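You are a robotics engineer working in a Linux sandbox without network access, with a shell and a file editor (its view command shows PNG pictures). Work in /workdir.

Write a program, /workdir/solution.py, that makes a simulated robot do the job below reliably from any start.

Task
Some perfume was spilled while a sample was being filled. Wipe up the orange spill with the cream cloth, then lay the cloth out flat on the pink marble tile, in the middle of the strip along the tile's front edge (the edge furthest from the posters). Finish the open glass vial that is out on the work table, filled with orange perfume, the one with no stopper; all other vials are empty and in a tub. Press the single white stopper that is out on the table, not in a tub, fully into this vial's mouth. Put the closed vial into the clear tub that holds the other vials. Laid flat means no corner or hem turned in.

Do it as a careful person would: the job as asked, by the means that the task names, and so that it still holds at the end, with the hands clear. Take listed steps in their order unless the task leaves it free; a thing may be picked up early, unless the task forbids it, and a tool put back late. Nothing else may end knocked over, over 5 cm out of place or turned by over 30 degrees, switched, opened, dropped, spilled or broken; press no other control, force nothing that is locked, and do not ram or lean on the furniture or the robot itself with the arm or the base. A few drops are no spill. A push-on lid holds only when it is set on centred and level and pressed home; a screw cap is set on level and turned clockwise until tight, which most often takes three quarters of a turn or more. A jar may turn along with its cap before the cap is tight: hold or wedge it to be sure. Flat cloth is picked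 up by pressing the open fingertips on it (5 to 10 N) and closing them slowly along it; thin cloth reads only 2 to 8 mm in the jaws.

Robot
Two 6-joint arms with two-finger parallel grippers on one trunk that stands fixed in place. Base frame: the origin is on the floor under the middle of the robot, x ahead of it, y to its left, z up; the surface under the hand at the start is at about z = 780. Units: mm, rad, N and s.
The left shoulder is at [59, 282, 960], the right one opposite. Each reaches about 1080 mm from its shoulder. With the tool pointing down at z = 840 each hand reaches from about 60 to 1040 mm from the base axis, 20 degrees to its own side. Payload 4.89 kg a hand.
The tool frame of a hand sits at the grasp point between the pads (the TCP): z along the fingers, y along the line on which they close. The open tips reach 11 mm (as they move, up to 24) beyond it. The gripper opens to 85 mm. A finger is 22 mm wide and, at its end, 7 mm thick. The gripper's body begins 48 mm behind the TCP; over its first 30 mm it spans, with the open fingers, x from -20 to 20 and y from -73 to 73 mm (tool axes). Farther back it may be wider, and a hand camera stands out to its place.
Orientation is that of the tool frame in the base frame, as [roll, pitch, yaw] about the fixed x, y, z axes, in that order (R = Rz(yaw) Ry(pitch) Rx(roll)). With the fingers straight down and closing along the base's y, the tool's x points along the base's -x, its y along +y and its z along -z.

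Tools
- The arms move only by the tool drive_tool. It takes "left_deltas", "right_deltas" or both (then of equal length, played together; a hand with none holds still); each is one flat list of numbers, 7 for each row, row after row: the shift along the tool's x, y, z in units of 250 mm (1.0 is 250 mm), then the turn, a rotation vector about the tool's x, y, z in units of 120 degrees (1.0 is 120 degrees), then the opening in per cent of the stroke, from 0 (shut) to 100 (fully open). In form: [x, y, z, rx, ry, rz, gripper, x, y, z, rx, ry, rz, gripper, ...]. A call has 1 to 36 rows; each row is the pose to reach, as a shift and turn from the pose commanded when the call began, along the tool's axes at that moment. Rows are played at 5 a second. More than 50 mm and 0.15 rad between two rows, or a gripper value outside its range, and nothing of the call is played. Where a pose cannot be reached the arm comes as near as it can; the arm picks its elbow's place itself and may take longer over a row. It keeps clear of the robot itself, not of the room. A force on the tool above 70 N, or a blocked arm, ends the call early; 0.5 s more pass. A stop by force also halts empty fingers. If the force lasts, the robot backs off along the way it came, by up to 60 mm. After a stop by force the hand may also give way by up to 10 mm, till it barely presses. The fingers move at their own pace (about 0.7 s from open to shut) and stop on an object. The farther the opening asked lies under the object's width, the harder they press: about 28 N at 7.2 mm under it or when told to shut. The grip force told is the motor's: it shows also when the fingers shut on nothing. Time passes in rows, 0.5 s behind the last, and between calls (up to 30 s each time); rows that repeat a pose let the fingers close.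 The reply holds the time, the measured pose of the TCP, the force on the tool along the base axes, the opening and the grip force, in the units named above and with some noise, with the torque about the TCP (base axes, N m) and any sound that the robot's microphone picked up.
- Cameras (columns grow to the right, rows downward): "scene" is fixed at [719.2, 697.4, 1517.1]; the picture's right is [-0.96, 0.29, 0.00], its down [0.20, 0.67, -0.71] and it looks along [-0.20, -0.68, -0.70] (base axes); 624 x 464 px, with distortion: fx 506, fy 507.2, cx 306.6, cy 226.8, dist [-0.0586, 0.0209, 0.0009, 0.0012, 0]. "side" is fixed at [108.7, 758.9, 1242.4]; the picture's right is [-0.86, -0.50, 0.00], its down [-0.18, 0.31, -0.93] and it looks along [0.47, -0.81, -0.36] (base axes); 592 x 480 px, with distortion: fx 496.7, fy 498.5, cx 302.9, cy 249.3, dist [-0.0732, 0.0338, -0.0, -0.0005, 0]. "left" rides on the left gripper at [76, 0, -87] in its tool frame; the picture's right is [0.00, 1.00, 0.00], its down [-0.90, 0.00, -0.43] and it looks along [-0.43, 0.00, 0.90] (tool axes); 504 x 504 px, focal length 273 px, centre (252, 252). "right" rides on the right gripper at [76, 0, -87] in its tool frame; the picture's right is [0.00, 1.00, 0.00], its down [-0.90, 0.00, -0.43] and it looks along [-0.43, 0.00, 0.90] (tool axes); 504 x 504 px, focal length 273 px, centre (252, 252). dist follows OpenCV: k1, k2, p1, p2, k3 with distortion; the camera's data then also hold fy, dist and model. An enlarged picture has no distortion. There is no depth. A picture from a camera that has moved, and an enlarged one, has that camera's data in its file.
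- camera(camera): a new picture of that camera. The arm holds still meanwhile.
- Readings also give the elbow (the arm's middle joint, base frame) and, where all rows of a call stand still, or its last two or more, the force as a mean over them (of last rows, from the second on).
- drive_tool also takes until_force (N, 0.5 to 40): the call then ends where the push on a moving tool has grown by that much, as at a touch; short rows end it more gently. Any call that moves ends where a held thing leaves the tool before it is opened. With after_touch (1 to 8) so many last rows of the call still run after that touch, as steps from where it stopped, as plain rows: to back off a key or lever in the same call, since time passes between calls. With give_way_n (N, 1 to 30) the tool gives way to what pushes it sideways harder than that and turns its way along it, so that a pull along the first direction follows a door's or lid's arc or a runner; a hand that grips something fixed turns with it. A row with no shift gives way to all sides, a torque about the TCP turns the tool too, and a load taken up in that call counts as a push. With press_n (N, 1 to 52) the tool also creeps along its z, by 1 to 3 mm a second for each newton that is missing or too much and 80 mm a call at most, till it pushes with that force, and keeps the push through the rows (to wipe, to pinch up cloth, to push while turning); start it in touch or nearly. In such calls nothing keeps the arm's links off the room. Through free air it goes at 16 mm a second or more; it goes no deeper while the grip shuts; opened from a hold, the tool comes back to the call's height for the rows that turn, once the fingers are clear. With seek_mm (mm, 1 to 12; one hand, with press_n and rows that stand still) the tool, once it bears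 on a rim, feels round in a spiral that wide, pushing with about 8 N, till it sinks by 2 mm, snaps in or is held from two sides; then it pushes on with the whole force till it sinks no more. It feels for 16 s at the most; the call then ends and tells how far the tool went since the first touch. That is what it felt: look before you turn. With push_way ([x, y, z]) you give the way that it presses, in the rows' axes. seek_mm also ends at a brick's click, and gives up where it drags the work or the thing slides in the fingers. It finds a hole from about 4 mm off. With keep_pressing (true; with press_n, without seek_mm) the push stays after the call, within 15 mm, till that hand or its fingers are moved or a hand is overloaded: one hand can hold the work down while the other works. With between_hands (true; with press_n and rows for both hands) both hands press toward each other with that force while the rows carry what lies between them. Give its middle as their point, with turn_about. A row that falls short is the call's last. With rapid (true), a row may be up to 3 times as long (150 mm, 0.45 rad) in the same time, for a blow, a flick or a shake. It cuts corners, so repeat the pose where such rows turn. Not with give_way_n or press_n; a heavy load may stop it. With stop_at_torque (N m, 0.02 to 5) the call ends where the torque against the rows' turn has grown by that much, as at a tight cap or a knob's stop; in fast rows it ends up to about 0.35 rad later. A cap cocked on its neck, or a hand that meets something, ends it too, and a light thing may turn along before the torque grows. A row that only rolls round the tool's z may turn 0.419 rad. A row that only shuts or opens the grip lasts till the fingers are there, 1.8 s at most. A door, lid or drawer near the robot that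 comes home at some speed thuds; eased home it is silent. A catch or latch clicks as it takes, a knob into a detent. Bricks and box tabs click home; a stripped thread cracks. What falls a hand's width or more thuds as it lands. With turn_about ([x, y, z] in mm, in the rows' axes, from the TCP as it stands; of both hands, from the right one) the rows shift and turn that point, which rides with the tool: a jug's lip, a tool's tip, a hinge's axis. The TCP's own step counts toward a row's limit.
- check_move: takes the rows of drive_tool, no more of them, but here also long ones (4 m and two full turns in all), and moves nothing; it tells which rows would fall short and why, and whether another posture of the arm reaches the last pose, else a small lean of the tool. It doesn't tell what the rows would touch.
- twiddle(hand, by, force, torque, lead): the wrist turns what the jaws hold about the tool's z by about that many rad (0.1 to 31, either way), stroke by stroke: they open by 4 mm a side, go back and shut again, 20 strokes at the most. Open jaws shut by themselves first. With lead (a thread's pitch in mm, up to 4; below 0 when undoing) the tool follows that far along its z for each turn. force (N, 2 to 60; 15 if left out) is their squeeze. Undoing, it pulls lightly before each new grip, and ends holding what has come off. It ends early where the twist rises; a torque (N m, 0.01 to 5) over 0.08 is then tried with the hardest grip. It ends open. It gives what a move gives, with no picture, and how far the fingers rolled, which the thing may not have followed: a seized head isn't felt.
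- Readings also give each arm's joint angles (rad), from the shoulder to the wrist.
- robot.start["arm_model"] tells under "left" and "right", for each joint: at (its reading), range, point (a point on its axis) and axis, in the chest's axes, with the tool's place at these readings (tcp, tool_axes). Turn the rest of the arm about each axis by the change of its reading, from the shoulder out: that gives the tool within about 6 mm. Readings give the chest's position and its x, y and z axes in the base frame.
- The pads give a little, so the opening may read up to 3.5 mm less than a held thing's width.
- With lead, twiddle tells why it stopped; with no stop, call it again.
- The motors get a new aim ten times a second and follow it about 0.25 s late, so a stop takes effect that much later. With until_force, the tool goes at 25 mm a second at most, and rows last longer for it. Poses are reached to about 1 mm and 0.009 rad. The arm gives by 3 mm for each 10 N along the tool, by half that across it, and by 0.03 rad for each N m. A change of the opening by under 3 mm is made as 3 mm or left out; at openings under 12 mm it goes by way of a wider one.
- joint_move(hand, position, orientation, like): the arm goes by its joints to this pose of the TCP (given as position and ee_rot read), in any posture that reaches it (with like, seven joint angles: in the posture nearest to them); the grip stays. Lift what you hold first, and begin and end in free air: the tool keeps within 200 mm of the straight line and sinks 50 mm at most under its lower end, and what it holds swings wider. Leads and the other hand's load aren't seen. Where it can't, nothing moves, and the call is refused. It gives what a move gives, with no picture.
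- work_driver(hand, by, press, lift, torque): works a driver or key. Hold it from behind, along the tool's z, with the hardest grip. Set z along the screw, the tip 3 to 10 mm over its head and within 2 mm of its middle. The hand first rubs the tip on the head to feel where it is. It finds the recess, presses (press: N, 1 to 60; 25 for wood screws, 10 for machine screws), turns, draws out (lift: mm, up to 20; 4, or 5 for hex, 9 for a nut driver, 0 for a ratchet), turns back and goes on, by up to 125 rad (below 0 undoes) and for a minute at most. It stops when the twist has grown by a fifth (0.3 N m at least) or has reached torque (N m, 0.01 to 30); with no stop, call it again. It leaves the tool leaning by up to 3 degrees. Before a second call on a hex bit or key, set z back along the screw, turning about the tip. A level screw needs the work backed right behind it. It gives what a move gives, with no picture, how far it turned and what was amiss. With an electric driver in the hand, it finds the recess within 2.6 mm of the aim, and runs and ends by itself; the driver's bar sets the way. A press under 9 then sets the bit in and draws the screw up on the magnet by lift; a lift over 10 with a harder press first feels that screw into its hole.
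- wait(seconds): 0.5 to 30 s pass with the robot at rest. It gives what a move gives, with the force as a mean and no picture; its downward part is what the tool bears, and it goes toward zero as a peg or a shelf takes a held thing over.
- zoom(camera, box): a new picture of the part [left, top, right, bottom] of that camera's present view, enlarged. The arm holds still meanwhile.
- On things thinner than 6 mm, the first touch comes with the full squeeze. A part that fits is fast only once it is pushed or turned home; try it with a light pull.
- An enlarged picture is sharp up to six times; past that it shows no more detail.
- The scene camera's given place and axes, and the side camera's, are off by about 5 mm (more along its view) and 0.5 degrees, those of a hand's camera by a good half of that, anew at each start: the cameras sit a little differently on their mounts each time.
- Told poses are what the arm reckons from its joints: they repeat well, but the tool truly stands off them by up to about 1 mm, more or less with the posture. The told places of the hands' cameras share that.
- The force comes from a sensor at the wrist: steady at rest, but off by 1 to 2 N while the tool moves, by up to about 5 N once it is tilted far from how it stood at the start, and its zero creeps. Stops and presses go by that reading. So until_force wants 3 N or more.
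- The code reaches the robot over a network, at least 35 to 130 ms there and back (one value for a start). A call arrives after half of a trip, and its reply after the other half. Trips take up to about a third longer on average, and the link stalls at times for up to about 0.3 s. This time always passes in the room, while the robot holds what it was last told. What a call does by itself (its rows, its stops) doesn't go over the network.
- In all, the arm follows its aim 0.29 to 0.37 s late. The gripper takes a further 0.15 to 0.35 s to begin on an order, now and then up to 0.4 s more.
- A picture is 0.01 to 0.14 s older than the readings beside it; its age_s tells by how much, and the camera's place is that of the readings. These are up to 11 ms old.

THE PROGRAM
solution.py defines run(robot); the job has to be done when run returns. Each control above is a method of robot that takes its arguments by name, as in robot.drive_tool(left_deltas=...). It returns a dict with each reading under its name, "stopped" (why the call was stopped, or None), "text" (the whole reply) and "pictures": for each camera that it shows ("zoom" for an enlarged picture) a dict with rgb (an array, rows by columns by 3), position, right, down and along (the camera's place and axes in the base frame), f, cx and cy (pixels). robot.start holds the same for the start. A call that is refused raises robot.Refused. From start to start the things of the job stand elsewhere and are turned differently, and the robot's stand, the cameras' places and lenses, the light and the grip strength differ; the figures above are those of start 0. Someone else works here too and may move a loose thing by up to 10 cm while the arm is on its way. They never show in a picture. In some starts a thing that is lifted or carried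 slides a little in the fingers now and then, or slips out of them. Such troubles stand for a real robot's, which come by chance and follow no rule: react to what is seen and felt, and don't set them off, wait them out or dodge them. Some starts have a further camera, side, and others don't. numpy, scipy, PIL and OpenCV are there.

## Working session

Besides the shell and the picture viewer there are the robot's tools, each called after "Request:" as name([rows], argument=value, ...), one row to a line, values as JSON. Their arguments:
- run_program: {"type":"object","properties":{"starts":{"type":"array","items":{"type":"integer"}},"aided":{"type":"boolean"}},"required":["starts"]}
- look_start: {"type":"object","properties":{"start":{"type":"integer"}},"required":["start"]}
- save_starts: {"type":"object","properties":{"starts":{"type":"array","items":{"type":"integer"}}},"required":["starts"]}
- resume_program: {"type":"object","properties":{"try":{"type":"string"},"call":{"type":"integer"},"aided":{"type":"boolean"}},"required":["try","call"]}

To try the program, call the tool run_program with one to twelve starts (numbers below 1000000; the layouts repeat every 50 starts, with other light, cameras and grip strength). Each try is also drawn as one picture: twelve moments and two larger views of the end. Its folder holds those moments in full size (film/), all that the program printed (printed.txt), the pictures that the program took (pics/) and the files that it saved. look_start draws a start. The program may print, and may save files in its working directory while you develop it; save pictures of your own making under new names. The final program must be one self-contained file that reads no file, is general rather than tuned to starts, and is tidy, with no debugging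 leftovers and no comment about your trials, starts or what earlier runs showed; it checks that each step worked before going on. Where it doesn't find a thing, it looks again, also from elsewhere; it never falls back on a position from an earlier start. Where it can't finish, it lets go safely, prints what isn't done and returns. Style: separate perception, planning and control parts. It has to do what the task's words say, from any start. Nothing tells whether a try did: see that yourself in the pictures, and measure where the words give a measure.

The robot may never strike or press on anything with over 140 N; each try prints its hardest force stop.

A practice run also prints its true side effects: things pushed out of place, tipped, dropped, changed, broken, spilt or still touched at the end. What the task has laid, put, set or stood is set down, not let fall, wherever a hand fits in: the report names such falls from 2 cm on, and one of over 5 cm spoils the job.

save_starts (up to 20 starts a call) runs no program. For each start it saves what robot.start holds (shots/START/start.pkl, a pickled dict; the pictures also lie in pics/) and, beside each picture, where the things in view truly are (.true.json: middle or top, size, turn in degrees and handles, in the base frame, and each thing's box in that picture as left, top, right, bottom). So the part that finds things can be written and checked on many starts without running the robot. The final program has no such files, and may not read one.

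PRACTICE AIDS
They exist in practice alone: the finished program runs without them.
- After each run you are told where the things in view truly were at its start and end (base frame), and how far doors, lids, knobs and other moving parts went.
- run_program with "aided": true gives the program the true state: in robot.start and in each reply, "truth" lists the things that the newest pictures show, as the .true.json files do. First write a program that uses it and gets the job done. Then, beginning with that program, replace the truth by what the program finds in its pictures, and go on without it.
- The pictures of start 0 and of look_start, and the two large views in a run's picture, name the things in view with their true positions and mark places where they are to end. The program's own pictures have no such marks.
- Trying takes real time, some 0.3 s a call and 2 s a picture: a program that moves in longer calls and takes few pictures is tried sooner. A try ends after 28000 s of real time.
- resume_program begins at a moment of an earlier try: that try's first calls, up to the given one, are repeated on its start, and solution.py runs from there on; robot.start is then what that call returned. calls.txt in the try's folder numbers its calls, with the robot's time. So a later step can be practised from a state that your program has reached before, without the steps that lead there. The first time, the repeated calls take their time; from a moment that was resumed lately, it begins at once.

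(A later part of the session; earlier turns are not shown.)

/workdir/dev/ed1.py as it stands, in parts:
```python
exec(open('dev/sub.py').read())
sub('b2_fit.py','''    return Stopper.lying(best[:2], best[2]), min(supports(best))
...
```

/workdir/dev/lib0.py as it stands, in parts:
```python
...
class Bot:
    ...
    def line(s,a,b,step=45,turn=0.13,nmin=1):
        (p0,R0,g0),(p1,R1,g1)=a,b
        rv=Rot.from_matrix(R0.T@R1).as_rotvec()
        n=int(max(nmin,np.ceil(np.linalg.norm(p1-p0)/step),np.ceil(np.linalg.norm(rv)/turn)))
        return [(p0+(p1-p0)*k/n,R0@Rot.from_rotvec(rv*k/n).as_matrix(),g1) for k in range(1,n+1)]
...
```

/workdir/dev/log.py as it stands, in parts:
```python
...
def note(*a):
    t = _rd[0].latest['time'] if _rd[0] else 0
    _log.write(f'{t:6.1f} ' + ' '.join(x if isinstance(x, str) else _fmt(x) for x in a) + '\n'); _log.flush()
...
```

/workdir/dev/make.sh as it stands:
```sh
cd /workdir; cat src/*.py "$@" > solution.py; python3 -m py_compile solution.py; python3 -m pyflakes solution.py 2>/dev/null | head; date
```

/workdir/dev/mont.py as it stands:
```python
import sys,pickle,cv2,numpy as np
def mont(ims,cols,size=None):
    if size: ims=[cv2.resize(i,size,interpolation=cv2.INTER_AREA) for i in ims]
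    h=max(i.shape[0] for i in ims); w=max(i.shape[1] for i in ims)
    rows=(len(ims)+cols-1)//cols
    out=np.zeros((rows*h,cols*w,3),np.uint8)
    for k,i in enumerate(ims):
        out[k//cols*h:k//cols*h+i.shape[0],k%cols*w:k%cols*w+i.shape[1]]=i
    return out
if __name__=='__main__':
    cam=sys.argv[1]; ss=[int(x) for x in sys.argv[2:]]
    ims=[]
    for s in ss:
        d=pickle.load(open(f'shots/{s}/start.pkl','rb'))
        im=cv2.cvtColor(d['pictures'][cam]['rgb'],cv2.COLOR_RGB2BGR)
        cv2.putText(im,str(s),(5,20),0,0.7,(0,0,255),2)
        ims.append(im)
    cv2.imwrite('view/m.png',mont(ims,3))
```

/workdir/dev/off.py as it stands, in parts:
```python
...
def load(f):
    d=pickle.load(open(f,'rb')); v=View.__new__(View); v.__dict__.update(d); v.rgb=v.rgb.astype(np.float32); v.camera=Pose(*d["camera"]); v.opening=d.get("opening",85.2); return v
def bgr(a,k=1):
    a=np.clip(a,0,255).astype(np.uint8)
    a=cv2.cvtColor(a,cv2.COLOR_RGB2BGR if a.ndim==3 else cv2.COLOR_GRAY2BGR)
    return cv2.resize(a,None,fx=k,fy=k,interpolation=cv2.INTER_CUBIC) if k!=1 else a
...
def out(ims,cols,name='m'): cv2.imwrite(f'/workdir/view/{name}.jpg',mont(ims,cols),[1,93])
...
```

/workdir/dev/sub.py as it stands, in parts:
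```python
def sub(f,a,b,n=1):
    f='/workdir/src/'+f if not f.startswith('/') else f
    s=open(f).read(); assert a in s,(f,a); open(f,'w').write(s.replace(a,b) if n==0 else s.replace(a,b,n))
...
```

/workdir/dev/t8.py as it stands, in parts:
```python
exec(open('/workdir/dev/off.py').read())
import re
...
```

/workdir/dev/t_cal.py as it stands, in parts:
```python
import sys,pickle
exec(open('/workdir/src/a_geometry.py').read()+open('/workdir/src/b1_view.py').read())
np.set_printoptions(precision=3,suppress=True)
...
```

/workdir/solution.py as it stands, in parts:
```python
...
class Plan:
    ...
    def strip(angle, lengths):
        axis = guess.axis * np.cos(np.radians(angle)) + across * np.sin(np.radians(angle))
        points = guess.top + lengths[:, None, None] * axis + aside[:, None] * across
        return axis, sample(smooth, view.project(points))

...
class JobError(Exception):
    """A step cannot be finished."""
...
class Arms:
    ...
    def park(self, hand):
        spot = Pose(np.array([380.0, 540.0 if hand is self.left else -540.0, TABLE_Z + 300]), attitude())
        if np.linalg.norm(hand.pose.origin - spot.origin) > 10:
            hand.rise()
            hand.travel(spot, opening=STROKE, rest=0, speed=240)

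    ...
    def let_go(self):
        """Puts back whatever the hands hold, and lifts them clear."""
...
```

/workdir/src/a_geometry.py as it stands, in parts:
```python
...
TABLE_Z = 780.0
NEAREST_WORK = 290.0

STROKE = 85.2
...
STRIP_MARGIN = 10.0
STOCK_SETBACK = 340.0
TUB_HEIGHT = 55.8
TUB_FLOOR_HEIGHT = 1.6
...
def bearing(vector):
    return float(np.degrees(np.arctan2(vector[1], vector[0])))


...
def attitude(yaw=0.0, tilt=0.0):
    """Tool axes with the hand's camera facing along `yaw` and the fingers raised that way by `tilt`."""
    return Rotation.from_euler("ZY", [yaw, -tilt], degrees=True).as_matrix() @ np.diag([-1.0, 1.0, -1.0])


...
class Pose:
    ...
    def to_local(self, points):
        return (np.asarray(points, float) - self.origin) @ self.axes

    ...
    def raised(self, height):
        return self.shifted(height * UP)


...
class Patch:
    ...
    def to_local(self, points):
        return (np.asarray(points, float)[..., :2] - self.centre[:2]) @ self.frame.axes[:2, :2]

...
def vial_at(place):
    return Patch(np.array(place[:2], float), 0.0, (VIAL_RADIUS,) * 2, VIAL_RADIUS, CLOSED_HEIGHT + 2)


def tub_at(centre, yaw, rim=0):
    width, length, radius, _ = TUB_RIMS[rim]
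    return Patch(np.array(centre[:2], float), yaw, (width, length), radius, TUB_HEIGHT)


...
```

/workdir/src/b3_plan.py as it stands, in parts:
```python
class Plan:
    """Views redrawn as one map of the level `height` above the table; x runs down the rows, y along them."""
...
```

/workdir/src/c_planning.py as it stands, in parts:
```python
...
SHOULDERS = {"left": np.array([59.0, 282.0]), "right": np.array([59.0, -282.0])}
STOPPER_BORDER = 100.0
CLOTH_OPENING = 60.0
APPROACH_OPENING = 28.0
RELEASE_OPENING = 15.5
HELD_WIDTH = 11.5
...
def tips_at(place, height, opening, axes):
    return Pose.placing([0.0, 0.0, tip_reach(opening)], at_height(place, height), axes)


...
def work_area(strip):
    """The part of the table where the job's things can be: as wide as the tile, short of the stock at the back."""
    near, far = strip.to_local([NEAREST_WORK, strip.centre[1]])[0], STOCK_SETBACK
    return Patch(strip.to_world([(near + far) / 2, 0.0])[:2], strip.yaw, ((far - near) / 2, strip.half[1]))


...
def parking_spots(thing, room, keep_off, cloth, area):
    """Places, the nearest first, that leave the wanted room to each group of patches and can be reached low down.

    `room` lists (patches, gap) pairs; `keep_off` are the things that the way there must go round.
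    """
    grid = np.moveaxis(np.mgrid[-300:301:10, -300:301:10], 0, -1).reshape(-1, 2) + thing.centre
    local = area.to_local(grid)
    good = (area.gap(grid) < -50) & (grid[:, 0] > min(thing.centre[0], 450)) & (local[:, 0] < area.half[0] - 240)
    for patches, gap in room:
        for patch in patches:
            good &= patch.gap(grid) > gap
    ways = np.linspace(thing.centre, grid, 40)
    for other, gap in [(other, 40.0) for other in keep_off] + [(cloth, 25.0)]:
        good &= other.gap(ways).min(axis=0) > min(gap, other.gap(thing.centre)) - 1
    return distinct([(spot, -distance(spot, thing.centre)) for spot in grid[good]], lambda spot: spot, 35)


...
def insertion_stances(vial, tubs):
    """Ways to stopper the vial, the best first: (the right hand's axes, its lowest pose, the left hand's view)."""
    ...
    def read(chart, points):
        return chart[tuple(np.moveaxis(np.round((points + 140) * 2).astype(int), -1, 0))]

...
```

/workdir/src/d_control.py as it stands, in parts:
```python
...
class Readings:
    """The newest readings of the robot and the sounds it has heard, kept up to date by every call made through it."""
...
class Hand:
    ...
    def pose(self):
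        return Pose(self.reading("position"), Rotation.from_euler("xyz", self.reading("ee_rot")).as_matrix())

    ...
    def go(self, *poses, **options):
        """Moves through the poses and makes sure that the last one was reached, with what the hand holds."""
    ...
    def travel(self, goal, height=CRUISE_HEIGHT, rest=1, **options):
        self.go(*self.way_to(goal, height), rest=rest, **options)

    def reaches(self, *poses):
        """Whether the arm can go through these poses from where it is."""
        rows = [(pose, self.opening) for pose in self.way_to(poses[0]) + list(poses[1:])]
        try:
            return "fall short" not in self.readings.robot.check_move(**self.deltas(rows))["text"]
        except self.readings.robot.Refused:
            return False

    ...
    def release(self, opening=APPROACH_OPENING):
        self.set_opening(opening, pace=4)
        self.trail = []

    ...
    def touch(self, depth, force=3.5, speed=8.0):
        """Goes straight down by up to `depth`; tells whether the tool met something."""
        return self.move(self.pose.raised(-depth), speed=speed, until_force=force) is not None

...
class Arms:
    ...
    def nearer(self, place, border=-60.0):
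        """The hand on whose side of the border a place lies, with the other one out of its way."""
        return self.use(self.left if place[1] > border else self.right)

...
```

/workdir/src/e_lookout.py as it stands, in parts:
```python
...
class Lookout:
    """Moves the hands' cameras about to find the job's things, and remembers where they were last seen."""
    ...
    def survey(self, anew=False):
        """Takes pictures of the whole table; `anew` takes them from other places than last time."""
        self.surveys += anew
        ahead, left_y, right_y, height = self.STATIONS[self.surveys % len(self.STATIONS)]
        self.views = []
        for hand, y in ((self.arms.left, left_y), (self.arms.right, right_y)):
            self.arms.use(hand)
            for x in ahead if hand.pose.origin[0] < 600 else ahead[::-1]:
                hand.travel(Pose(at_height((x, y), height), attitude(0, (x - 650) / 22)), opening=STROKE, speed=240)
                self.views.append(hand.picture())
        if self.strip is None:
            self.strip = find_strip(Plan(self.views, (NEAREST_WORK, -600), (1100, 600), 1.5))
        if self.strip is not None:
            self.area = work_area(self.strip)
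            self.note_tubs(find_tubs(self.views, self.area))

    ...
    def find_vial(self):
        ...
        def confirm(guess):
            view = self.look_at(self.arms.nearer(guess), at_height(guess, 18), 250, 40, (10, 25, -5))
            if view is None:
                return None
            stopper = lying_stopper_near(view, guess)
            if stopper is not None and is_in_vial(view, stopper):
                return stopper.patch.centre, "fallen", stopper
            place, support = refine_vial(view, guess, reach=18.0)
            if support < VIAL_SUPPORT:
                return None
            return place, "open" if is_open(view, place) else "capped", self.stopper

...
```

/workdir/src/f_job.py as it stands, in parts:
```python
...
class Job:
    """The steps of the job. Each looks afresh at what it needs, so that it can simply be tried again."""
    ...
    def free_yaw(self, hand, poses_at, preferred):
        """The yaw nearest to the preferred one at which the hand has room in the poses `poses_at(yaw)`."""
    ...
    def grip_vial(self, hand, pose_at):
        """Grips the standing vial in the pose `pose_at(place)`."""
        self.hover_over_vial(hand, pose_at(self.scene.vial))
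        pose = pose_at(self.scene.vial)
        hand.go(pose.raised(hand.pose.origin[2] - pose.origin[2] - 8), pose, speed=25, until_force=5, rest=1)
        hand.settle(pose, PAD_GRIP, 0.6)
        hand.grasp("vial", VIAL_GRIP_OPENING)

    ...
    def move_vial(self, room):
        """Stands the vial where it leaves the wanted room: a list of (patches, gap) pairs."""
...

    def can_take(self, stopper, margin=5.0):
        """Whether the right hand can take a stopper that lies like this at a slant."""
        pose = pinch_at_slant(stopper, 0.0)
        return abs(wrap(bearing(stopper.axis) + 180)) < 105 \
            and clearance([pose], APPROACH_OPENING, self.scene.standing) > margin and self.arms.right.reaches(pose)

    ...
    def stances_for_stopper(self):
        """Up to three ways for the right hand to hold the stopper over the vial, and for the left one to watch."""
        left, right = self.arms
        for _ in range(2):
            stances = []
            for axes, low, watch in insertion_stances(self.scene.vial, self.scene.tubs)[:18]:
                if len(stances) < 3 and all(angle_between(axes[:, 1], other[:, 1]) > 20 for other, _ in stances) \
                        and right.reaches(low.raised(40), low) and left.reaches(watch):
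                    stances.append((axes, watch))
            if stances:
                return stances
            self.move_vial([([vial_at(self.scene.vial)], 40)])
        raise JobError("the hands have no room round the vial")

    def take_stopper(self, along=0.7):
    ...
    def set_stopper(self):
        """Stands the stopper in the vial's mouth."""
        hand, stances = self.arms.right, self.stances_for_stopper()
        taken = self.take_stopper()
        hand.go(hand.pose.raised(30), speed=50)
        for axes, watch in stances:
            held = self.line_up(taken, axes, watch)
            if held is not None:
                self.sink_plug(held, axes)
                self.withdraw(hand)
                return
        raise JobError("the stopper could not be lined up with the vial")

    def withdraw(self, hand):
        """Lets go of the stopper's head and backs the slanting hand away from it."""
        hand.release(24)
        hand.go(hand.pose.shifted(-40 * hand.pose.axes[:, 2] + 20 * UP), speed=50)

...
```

Request:
resume_program(try="027_start43", call=119)

```text
start 43: the program ran to its end; ended at 191 s after 301 calls; force stops 0; side effects: stopper is still touched; picture: runs/030_start43/film.png
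truly, at the start (base frame, mm): cleaning cloth middle [754.0, 15.0, 784.0], its own corners [[701.0, 91.0, 785.0], [673.0, -26.0, 783.0], [806.0, -60.0, 784.0], [833.0, 54.0, 786.0]], 98% lying open; pink tile front edge top [630.0, 0.0, 780.0], turned -90.0 degrees; glass vial middle [299.0, 116.0, 798.0], turned 158.0 degrees; vial tub top [690.0, 188.0, 782.0], turned -69.0 degrees; vial stopper middle [632.0, 205.0, 804.0], turned 133.0 degrees; vial stopper middle [626.0, 178.0, 804.0], turned -153.0 degrees; vial stopper middle [658.0, 214.0, 804.0], turned 59.0 degrees; glass vial middle [632.0, 205.0, 800.0], turned 133.0 degrees; vial stopper middle [653.0, 166.0, 804.0], turned 96.0 degrees; vial stopper middle [676.0, 221.0, 804.0], turned -15.0 degrees; glass vial middle [626.0, 178.0, 800.0], turned -153.0 degrees; vial stopper middle [676.0, 188.0, 804.0], turned 22.0 degrees; vial stopper middle [644.0, 133.0, 804.0], turned 170.0 degrees; glass vial middle [658.0, 214.0, 800.0], turned 59.0 degrees; vial stopper middle [698.0, 228.0, 804.0], turned -163.0 degrees; vial stopper middle [697.0, 197.0, 804.0], turned -126.0 degrees
truly, at the end (base frame, mm): cleaning cloth middle [629.0, 1.0, 782.0], its own corners [[557.0, 63.0, 784.0], [561.0, -60.0, 783.0], [698.0, -60.0, 784.0], [695.0, 61.0, 787.0]], 100% lying open; pink tile front edge top [630.0, 0.0, 780.0], turned -90.0 degrees; glass vial middle [299.0, 116.0, 798.0], turned 158.0 degrees; vial tub top [690.0, 188.0, 782.0], turned -69.0 degrees; vial stopper middle [300.0, 117.0, 848.0], turned 97.0 degrees; vial stopper middle [626.0, 178.0, 804.0], turned -153.0 degrees; glass vial middle [626.0, 178.0, 800.0], turned -153.0 degrees; vial stopper middle [644.0, 133.0, 804.0], turned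 170.0 degrees; vial stopper middle [632.0, 205.0, 804.0], turned 133.0 degrees; glass vial middle [644.0, 133.0, 800.0], turned 170.0 degrees; glass vial middle [632.0, 205.0, 800.0], turned 133.0 degrees; vial stopper middle [653.0, 166.0, 804.0], turned 96.0 degrees; glass vial middle [653.0, 166.0, 800.0], turned 96.0 degrees; vial stopper middle [658.0, 214.0, 804.0], turned 59.0 degrees; glass vial middle [658.0, 214.0, 800.0], turned 59.0 degrees; vial stopper middle [676.0, 188.0, 804.0], turned 22.0 degrees
 [279. 233.] OK
    84 -6 [197. 119.] OK
    39 -71 [291. 237.] OK
    9 -81 [314. 243.] OK
    69 -1 [197. 107.] OK
    99 9 [199.  82.] OK
    24 -86 [326. 245.] OK
    84 14 [201.  70.] OK
    114 24 [209.  47.] OK
(360, -2)
    43 -47 [264. 101.] OK
    28 -62 [294. 122.] OK
    58 -32 [241.  72.] OK
    73 -17 [226.  39.] OK
    43 -67 [305. 127.] OK
    43 -27 [235.  62.] OK
    13 -77 [329. 135.] OK
    28 -82 [341. 137.] OK
    28 -42 [256.  92.] OK
    58 -52 [274. 109.] OK
    58 -12 [223.  27.] OK
    -2 -92 [365. 138.] OK
    73 -37 [248.  83.] OK
    13 -57 [284. 116.] OK
    13 -97 [377. 137.] OK
(388, 130)
    36 -54 [305. 243.] OK
    51 -59 [315. 250.] OK
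    21 -69 [337. 261.] OK
    81 -9 [249. 151.] OK
    36 -74 [348. 265.] OK
    6 -84 [372. 269.] OK
    66 -4 [248. 139.] OK
    96 6 [249. 114.] OK
    21 -89 [385. 270.] OK
    81 11 [250. 102.] OK
    111 21 [257.  79.] OK
(404, 136)
    35 -55 [323. 250.] OK
    50 -60 [333. 257.] OK
    20 -70 [355. 267.] OK
    80 -10 [266. 159.] OK
    35 -75 [367. 271.] OK
    65 -5 [264. 147.] OK
    5 -85 [391. 276.] OK
    95 5 [264. 123.] OK
    20 -90 [403. 276.] OK
    20 -50 [313. 243.] OK
    80 10 [266. 111.] OK
    110 20 [273.  87.] OK
(407, 151)
    36 -54 [324. 264.] OK
    51 -59 [334. 271.] OK
    21 -69 [356. 282.] OK
    81 -9 [268. 172.] OK
    36 -74 [368. 286.] OK
    6 -84 [392. 290.] OK
    66 -4 [267. 160.] OK
    96 6 [268. 136.] OK
    21 -89 [404. 291.] OK
    21 -49 [315. 257.] OK
    81 11 [269. 124.] OK
    111 21 [276. 100.] OK
(420, 95)
    31 -59 [347. 215.] OK
    46 -64 [358. 221.] OK
    46 -24 [292. 152.] OK
    16 -74 [381. 230.] OK
    76 -14 [284. 128.] OK
    31 -79 [393. 233.] OK
    61 -49 [328. 200.] OK
    61 -9 [281. 116.] OK
    1 -89 [417. 235.] OK
    91 1 [280.  92.] OK
    16 -54 [337. 208.] OK
    76 6 [281.  80.] OK
    16 -94 [429. 235.] OK
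(450, 329)
    42 -48 [355. 433.] OK
    57 -53 [365. 440.] OK
    27 -63 [385. 454.] OK
    42 -68 [397. 459.] OK
    12 -78 [420. 466.] OK
    27 -83 [432. 468.] OK
    27 -43 [347. 424.] OK
    117 27 [325. 264.] OK
(450, 116)
    46 -44 [350. 214.] OK
    31 -59 [379. 237.] OK
    46 -64 [390. 243.] OK
    46 -24 [322. 174.] OK
    16 -74 [412. 251.] OK
    76 -14 [314. 151.] OK
    31 -79 [424. 254.] OK
    61 -49 [359. 223.] OK
    61 -9 [312. 139.] OK
    1 -89 [449. 256.] OK
    91 1 [310. 115.] OK
    16 -54 [369. 230.] OK
    76 6 [310. 103.] OK
    106 16 [315.  78.] OK
    16 -94 [461. 256.] OK
```

```bash
cd /workdir && head -45 runs/030_start43/printed.txt | cut -c1-260; sed -n 112,126p runs/027_start43/calls.txt | cut -c1-300
```

```text
89 -1 [159.03 118.75 936.43]
     (15, 0.09, 'every row is in reach')
     (12, 0.08, 'every row is in reach')
     (6, 0.09, 'every row is in reach')
74 4 [159.33 106.51 936.43]
     (15, 0.09, 'every row is in reach')
     (12, 0.08, 'every row is in reach')
     (6, 0.08, 'every row is in reach')
104 14 [163.1   82.35 936.43]
     (16, 0.09, 'every row is in reach')
     (12, 0.08, 'every row is in reach')
     (6, 0.08, 'every row is in reach')
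89 19 [166.55  70.61 936.43]
     (16, 0.09, 'every row is in reach')
     (12, 0.09, 'every row is in reach')
     (6, 0.09, 'every row is in reach')
119 29 [176.45  48.25 936.43]
     (16, 0.08, 'every row is in reach')
     (12, 0.09, 'every row is in reach')
     (6, 0.08, 'every row is in reach')
(332, 69)
    67 -23 [203. 124.] OK
    82 -8 [193.  88.] OK
    52 -18 [198. 112.] OK
    22 -68 [279. 199.] OK
    67 -3 [192.  76.] OK
    97 7 [193.  52.] OK
    37 -73 [291. 203.] OK
    7 -83 [315. 208.] OK
    82 12 [195.  40.] OK
    22 -88 [327. 209.] OK
(337, 105)
    54 -16 [202. 143.] OK
    24 -66 [279. 233.] OK
    84 -6 [197. 119.] OK
    39 -71 [291. 237.] OK
    9 -81 [314. 243.] OK
    69 -1 [197. 107.] OK
    99 9 [199.  82.] OK
    24 -86 [326. 245.] OK
    84 14 [201.  70.] OK
    114 24 [209.  47.] OK
(360, -2)
    43 -47 [264. 101.] OK
    28 -62 [294. 122.] OK
112 158.5 s drive_tool
113 160.5 s drive_tool
114 163.4 s drive_tool
115 164.7 s drive_tool
116 169.6 s drive_tool
117 172.1 s drive_tool
118 173.0 s drive_tool
119 175.2 s drive_tool
120 193.1 s drive_tool
121 195.4 s drive_tool
122 197.3 s drive_tool
123 199.6 s drive_tool
124 203.8 s drive_tool
125 203.9 s check_move
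126 207.2 s drive_tool
```

```bash
cd /workdir && cat > dev/e43.py <<'E'

def run(robot):
    job = Job(robot); left, right = job.arms
    job.scene.vial = np.array([299.3, 116.0]); job.scene.tubs = [tub_at((690, 188), -69)]
    print('right', right.pose.origin, bearing(right.pose.axes[:, 2]))
    call = Readings.call
    def loud(self, control, **k):
        r = call(self, control, **k)
        print(r['time'], [l for l in r['text'].split('\n') if not l.startswith(('right', 'chest', 'time'))][:12]); return r
    Readings.call = loud
    for axes, low, watch in insertion_stances(job.scene.vial, job.scene.tubs)[:18]:
        if left.reaches(watch):
            print(round(bearing(axes[:, 2])), round(bearing(watch.axes[:, 2])), watch.origin)
            try: left.travel(watch)
            except JobError as e: print(e)
            break
E
bash dev/make.sh dev/log.py dev/e43.py
```

```text
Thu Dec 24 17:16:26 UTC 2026
```

Request:
resume_program(try="027_start43", call=119)

```text
start 43: the program ran to its end; ended at 179 s after 5 calls; force stops 0; side effects: stopper is still touched; picture: runs/031_start43/film.png
truly, at the start (base frame, mm): cleaning cloth middle [754.0, 15.0, 784.0], its own corners [[701.0, 91.0, 785.0], [673.0, -26.0, 783.0], [806.0, -60.0, 784.0], [833.0, 54.0, 786.0]], 98% lying open; pink tile front edge top [630.0, 0.0, 780.0], turned -90.0 degrees; glass vial middle [299.0, 116.0, 798.0], turned 158.0 degrees; vial tub top [690.0, 188.0, 782.0], turned -69.0 degrees; vial stopper middle [632.0, 205.0, 804.0], turned 133.0 degrees; vial stopper middle [626.0, 178.0, 804.0], turned -153.0 degrees; vial stopper middle [658.0, 214.0, 804.0], turned 59.0 degrees; glass vial middle [632.0, 205.0, 800.0], turned 133.0 degrees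; vial stopper middle [653.0, 166.0, 804.0], turned 96.0 degrees; vial stopper middle [676.0, 221.0, 804.0], turned -15.0 degrees; glass vial middle [626.0, 178.0, 800.0], turned -153.0 degrees; vial stopper middle [676.0, 188.0, 804.0], turned 22.0 degrees; vial stopper middle [644.0, 133.0, 804.0], turned 170.0 degrees; glass vial middle [658.0, 214.0, 800.0], turned 59.0 degrees; vial stopper middle [698.0, 228.0, 804.0], turned -163.0 degrees; vial stopper middle [697.0, 197.0, 804.0], turned -126.0 degrees
truly, at the end (base frame, mm): cleaning cloth middle [629.0, 1.0, 782.0], its own corners [[557.0, 63.0, 784.0], [561.0, -60.0, 783.0], [698.0, -60.0, 784.0], [695.0, 61.0, 787.0]], 100% lying open; pink tile front edge top [630.0, 0.0, 780.0], turned -90.0 degrees; glass vial middle [299.0, 116.0, 798.0], turned 158.0 degrees; vial tub top [690.0, 188.0, 782.0], turned -69.0 degrees; vial stopper middle [300.0, 117.0, 848.0], turned 97.0 degrees; vial stopper middle [626.0, 178.0, 804.0], turned -153.0 degrees; glass vial middle [626.0, 178.0, 800.0], turned -153.0 degrees; vial stopper middle [644.0, 133.0, 804.0], turned 170.0 degrees; vial stopper middle [632.0, 205.0, 804.0], turned 133.0 degrees; glass vial middle [644.0, 133.0, 800.0], turned 170.0 degrees; glass vial middle [632.0, 205.0, 800.0], turned 133.0 degrees; vial stopper middle [653.0, 166.0, 804.0], turned 96.0 degrees; glass vial middle [653.0, 166.0, 800.0], turned 96.0 degrees; vial stopper middle [658.0, 214.0, 804.0], turned 59.0 degrees; glass vial middle [658.0, 214.0, 800.0], turned 59.0 degrees; vial stopper middle [676.0, 188.0, 804.0], turned 22.0 degrees
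right [295.2  99.6 876.6] 73.3335254356989
89 -1 [159.03 118.75 936.43]
179.4 ['left_position: [159.1, 117.8, 937.2]', 'left_ee_rot: [3.141, 0.613, 3.122]', 'left_force: [-0.7, 1.8, -0.3]', 'left_mean force: [-1.41, 1.16, 0.32]', 'left_torque: [-0.17, -0.11, -0.12]', 'left_grip_width: 85.2', 'left_grip_force: 0.0', 'left_joint angles: [1.244, -0.297, 0.0, 2.574, 2.508, 2.143, 1.159]', 'left_elbow: [13.8, 536.1, 1366.1]', "left joints allow a turn about the tool's z of: [4.189, -1.92]"]
```

```bash
cd /workdir && ls -d runs/02[156]_start* | tr '\n' ' '; cat > dev/t_edge.py <<'E'
exec(open('/workdir/dev/off.py').read())
ims=[]
for d in sys.argv[1:]:
    fs=sorted(glob.glob(d+'/v*.pkl'))
    vs=[load(f) for f in fs[:16]]
    vs=[v for v in vs if v.rgb.shape[0]==504 and abs(v.focal-272.8)<3 and v.camera.origin[2]>1100][:6]
    pl=Plan(vs,(100,-500),(700,500),1.6)
    im=bgr(pl.rgb*pl.seen[...,None])
    for x in range(150,700,50):
        r=int((x-100)/1.6); cv2.line(im,(0,r),(25,r),(0,0,255),1); cv2.putText(im,str(x),(28,r+4),0,0.4,(0,0,255))
    ims.append(im)
out(ims,2)
E
python3 dev/t_edge.py runs/021_start35 runs/021_start37 runs/021_start31 runs/021_start30
```

```text
runs/021_start1021 runs/021_start20 runs/021_start29 runs/021_start30 runs/021_start31 runs/021_start32 runs/021_start33 runs/021_start34 runs/021_start35 runs/021_start36 runs/021_start37 runs/021_start888028 runs/025_start10021 runs/025_start1087 runs/025_start11022 runs/025_start12023 runs/025_start13038 runs/025_start137 runs/025_start7002 runs/025_start7004 runs/025_start8005 runs/025_start8007 runs/025_start9010 runs/025_start9011 runs/026_start108574 runs/026_start20162 runs/026_start219625 runs/026_start31213 runs/026_start330676 runs/026_start42264 runs/026_start441727 runs/026_start53315 runs/026_start64367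 runs/026_start75418 runs/026_start86469 runs/026_start97520 
```

View /workdir/view/m.jpg

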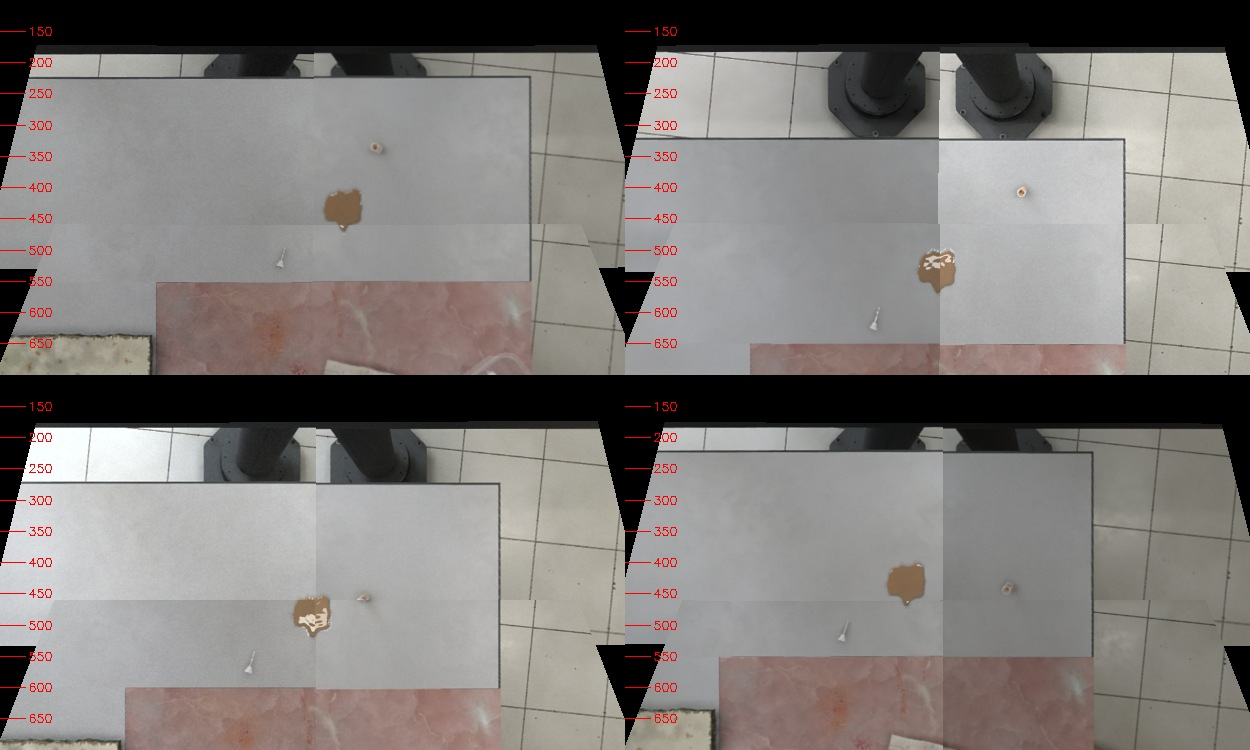

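```bash
cd /workdir && grep -n "NEAREST_WORK\|STOCK_SETBACK" src/*.py && python3 - <<'E'
exec(open('dev/sub.py').read())
sub('a_geometry.py','NEAREST_WORK = 290.0\n','')
sub('a_geometry.py','STOCK_SETBACK = 340.0\n','# From the middle of the strip to the table\'s front edge, and to the stock at its back.\nWORK_DEPTHS = (-400.0, 340.0)\n')
sub('c_planning.py','''    near, far = strip.to_local([NEAREST_WORK, strip.centre[1]])[0], STOCK_SETBACK
''','''    near, far = WORK_DEPTHS
''')
sub('e_lookout.py','(NEAREST_WORK, -600)','(290, -600)')
sub('c_planning.py','STOPPER_BORDER = 100.0\n','STOPPER_BORDER = 100.0\nNEAREST_PARKING = 430.0\n')
sub('c_planning.py','(grid[:, 0] > min(thing.centre[0], 450))','(grid[:, 0] > NEAREST_PARKING)')
sub('e_lookout.py','250, 40, (10, 25, -5))','250, 40, (10, 25, -5, -20))')
sub('f_job.py','''        left, right = self.arms
        for _ in range(2):
            stances = []
''','''        left, right = self.arms
        for _ in range(2):
            self.arms.park(left)
            stances = []
''')
sub('f_job.py','''            self.move_vial([([vial_at(self.scene.vial)], 40)])
        raise JobError("the hands have no room round the vial")
''','''            self.shift_vial()
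        raise JobError("the hands have no room round the vial")
''')
sub('f_job.py','''    def can_take(self''','''    def shift_vial(self):
        """Stands the vial somewhere else, where the hands have other ways to it."""
        self.move_vial([([vial_at(self.scene.vial)], 40)])

    def can_take(self''')
sub('f_job.py','''        left.travel(watch)
''','''        if not left.reaches(watch):
            return None
        left.travel(watch)
''')
sub('f_job.py','''                self.withdraw(hand)
                return
        raise JobError("the stopper could not be lined up with the vial")
''','''                self.withdraw(hand)
                return
        self.arms.let_go()
        self.shift_vial()
        raise JobError("the stopper could not be lined up with the vial")
''')
E
cat dev/fault.py; bash dev/make.sh dev/log.py; awk 'length>120' solution.py | head -3
```

```text
src/a_geometry.py:23:NEAREST_WORK = 290.0
src/a_geometry.py:57:STOCK_SETBACK = 340.0
src/c_planning.py:81:    near, far = strip.to_local([NEAREST_WORK, strip.centre[1]])[0], STOCK_SETBACK
src/e_lookout.py:44:            self.strip = find_strip(Plan(self.views, (NEAREST_WORK, -600), (1100, 600), 1.5))

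import os as _os
_START = int(_os.getcwd().split('_start')[1].split('/')[0]) if '_start' in _os.getcwd() else 0
_F = (_START // 50) % 20
_S = {'what': None, 'n': 0, 'done': False}
_g0 = Hand.grasp
def _g1(self, what, o):
    _g0(self, what, o); _S['what'] = what if (what == 'stopper' or _S.get('closed')) else 'open'; _S['n'] = 0
Hand.grasp = _g1
_ph = Job.press_home
def _ph1(self, *a):
    _ph(self, *a); _S['closed'] = True
Job.press_home = _ph1
# fault: (what, n-th move after the grasp, share of that move, knock)
_DROPS = {1: ('stopper', 1, 1.0, 0), 2: ('stopper', 2, 0.5, 0), 3: ('vial', 2, 0.5, 1), 4: ('vial', 3, 1.0, 0), 5: ('vial', 4, 1.0, 0),
          11: ('stopper', 3, 1.0, 0), 13: ('vial', 2, 0.6, 0), 14: ('open', 2, 0.5, 0)}
_m0 = Hand.move
def _m1(self, *poses, **k):
    if self.holding and not _S['done'] and _S['what']:
        _S['n'] += 1
        if _F in _DROPS and _DROPS[_F][:2] == (_S['what'], _S['n']):
            _S['done'] = True; share, knock = _DROPS[_F][2:]
            st = self.steps_through(poses, k.get('speed', 200)); st = st[:max(1, int(len(st) * share))]; o = self.opening
            self.play([(s, o) for s in st])
            p = self.pose; note('!! INJECT drop', p)
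            self.play([(p, 20)] * 5)
            if knock:
                q = p.raised(-7); y = p.axes[:, 1]
                self.play([(q, 20), (q.shifted(10 * y), 20), (q.shifted(22 * y), 20), (q.shifted(22 * y).raised(10), 20)] + [(p.raised(8), 20)] * 2)
            else:
                self.play([(p.raised(8), 20)] * 2)
            self.play([(p.raised(8), o)] * 4)
        if _F == 7 and (_S['what'], _S['n']) == ('vial', 2) or _F == 8 and (_S['what'], _S['n']) == ('vial', 6):
            _S['done'] = True; note('!! INJECT pop'); self.readings.sounds += 'heard: pop'
    return _m0(self, *poses, **k)
Hand.move = _m1
_once = set()
def _first(key):
    if key in _once: return False
    _once.add(key); note('!! INJECT', key); return True
if _F == 6:
    _hv = Job.hover_over_vial
    def _hv1(self, hand, pose):
        d = np.array([0, 0, 0.])
        if _first('vial moved %s' % _S.get('closed')): d = np.array([-30, 35, 0.]); self.scene.vial = self.scene.vial + d[:2]
        return _hv(self, hand, pose.shifted(d))
    Job.hover_over_vial = _hv1
    _gs = Job.grip_stopper
    def _gs1(self, h, f):
        if _first('stopper moved'): self.scene.stopper = Stopper(self.scene.stopper.top + [-40, -50, 0], self.scene.stopper.axis)
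        return _gs(self, h, f)
    Job.grip_stopper = _gs1
    _dc = Job.draw_cloth
    def _dc1(self, goal):
        if _first('cloth moved'): c = self.scene.cloth; self.scene.cloth = cloth_at(c.centre + [-30, -60], c.yaw)
        return _dc(self, goal)
    Job.draw_cloth = _dc1
    _ft = Lookout.find_tub
    def _ft1(self):
        if _first('tub moved'): self.tubs = [tub_at(t.centre + [-50, 40], t.yaw + 10) for t in self.tubs]
        return _ft(self)
    Lookout.find_tub = _ft1
if _F == 9:
    _ts = Job.take_stopper
    def _ts1(self, *a, **k):
        if _first('move stopper'): self.move_stopper([([self.scene.stopper.patch], 30)])
        return _ts(self, *a, **k)
    Job.take_stopper = _ts1
if _F == 10:
    _ch = Job.check_held_vial; _c = [0]
    def _ch1(self, hand, at):
        _c[0] += 1
        return _ch(self, hand, at + (5 if _c[0] == 2 else 0))
    Job.check_held_vial = _ch1
if _F == 12:
    _mo = Job.measure_over_vial; _c = [0]
    def _mo1(self, held):
        _c[0] += 1; r = _mo(self, held)
        return None if _c[0] in (1, 3) else r
    Job.measure_over_vial = _mo1
if _F in (15, 16, 17):
    _sp = Job.sink_plug
    def _sp1(self, held, axes):
        hand = self.arms.right
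        if not _first('plug off'): return _sp(self, held, axes)
        if _F == 15:
            self.scene.vial = self.scene.vial + [0.9, -0.7]; return _sp(self, held, axes)
        d = [1.3, 0.0] if _F == 16 else [-0.8, 1.1]
        poised = over_vial(held, axes, self.scene.vial + d, PLUG_END, VIAL_HEIGHT + 2.0)
        hand.go(poised.raised(STOPPER_LENGTH - PLUG_END + 3), poised, speed=25, until_force=4, rest=1)
        hand.settle(poised, held.point(PLUG_END), 0.25); hand.touch(5.5, force=3, speed=5)
    Job.sink_plug = _sp1
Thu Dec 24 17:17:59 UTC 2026
    d = dict(view.__dict__); d['rgb'] = np.clip(view.rgb, 0, 255).astype(np.uint8); d['camera'] = (view.camera.origin, view.camera.axes)
        r = f(*a, **k); note('   ', name, _fmt([x for x in a if isinstance(x, View)]) if args else '', '->', r); return r
for _f in 'refine_vial refine_lying_stopper trace_cloth refine_tub trace_wand merge_stoppers find_strip find_puddles find_heads find_tubs is_open is_in_vial'.split():
```

```bash
cd /workdir && cat > dev/prelude.py <<'E'

import os as _os
_START = int(_os.getcwd().split('_start')[1].split('/')[0]) if '_start' in _os.getcwd() else 0
_F = (_START // 50) % 20
_PLACES = {1: (290, 320), 2: (285, 225), 3: (295, -140), 4: (280, 0), 5: (350, 270), 6: (835, -150), 7: (560, -270), 8: (380, 325), 9: (260, 130),
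           12: (830, 325), 13: (330, 180), 14: (300, -250), 15: (400, 250)}
_once = set()
def _first(key):
    if key in _once: return False
    _once.add(key); note('!! INJECT', key); return True
_lr = Job.look_round
def _lr1(self):
    _lr(self)
    if _F in _PLACES and _first('vial placed at %s' % (_PLACES[_F],)):
        scene, spot = self.scene, np.array(_PLACES[_F], float)
        hand = self.arms.nearer(spot)
        pinch = lambda place, yaw: tips_at(place, 11, HELD_WIDTH, attitude(yaw))
        yaw = self.free_yaw(hand, lambda yaw: [pinch(scene.vial, yaw), pinch(spot, yaw)], 0)
        self.grip_vial(hand, lambda place: pinch(place, yaw))
        hand.go(hand.pose.raised(80), pinch(spot, yaw).raised(80), pinch(spot, yaw).raised(5), speed=60, rest=1)
        hand.touch(6); hand.release(); hand.go(hand.pose.raised(50), speed=80)
        self.scene = Lookout(self.arms)
        note('!! INJECT fresh start')
        _lr(self)
Job.look_round = _lr1
if _F == 10:
    _mo = Job.measure_over_vial; _sv = Job.shift_vial
    def _mo1(self, held):
        r = _mo(self, held)
        return r if 'shifted' in _once else None
    def _sv1(self):
        _first('shifted'); _sv(self)
    Job.measure_over_vial = _mo1; Job.shift_vial = _sv1
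if _F == 11:
    _ss = Job.set_stopper
    def _ss1(self):
        if _first('shift'): self.shift_vial()
        return _ss(self)
    Job.set_stopper = _ss1
E
bash dev/make.sh dev/prelude.py dev/log.py
```

```text
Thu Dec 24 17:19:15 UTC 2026
```

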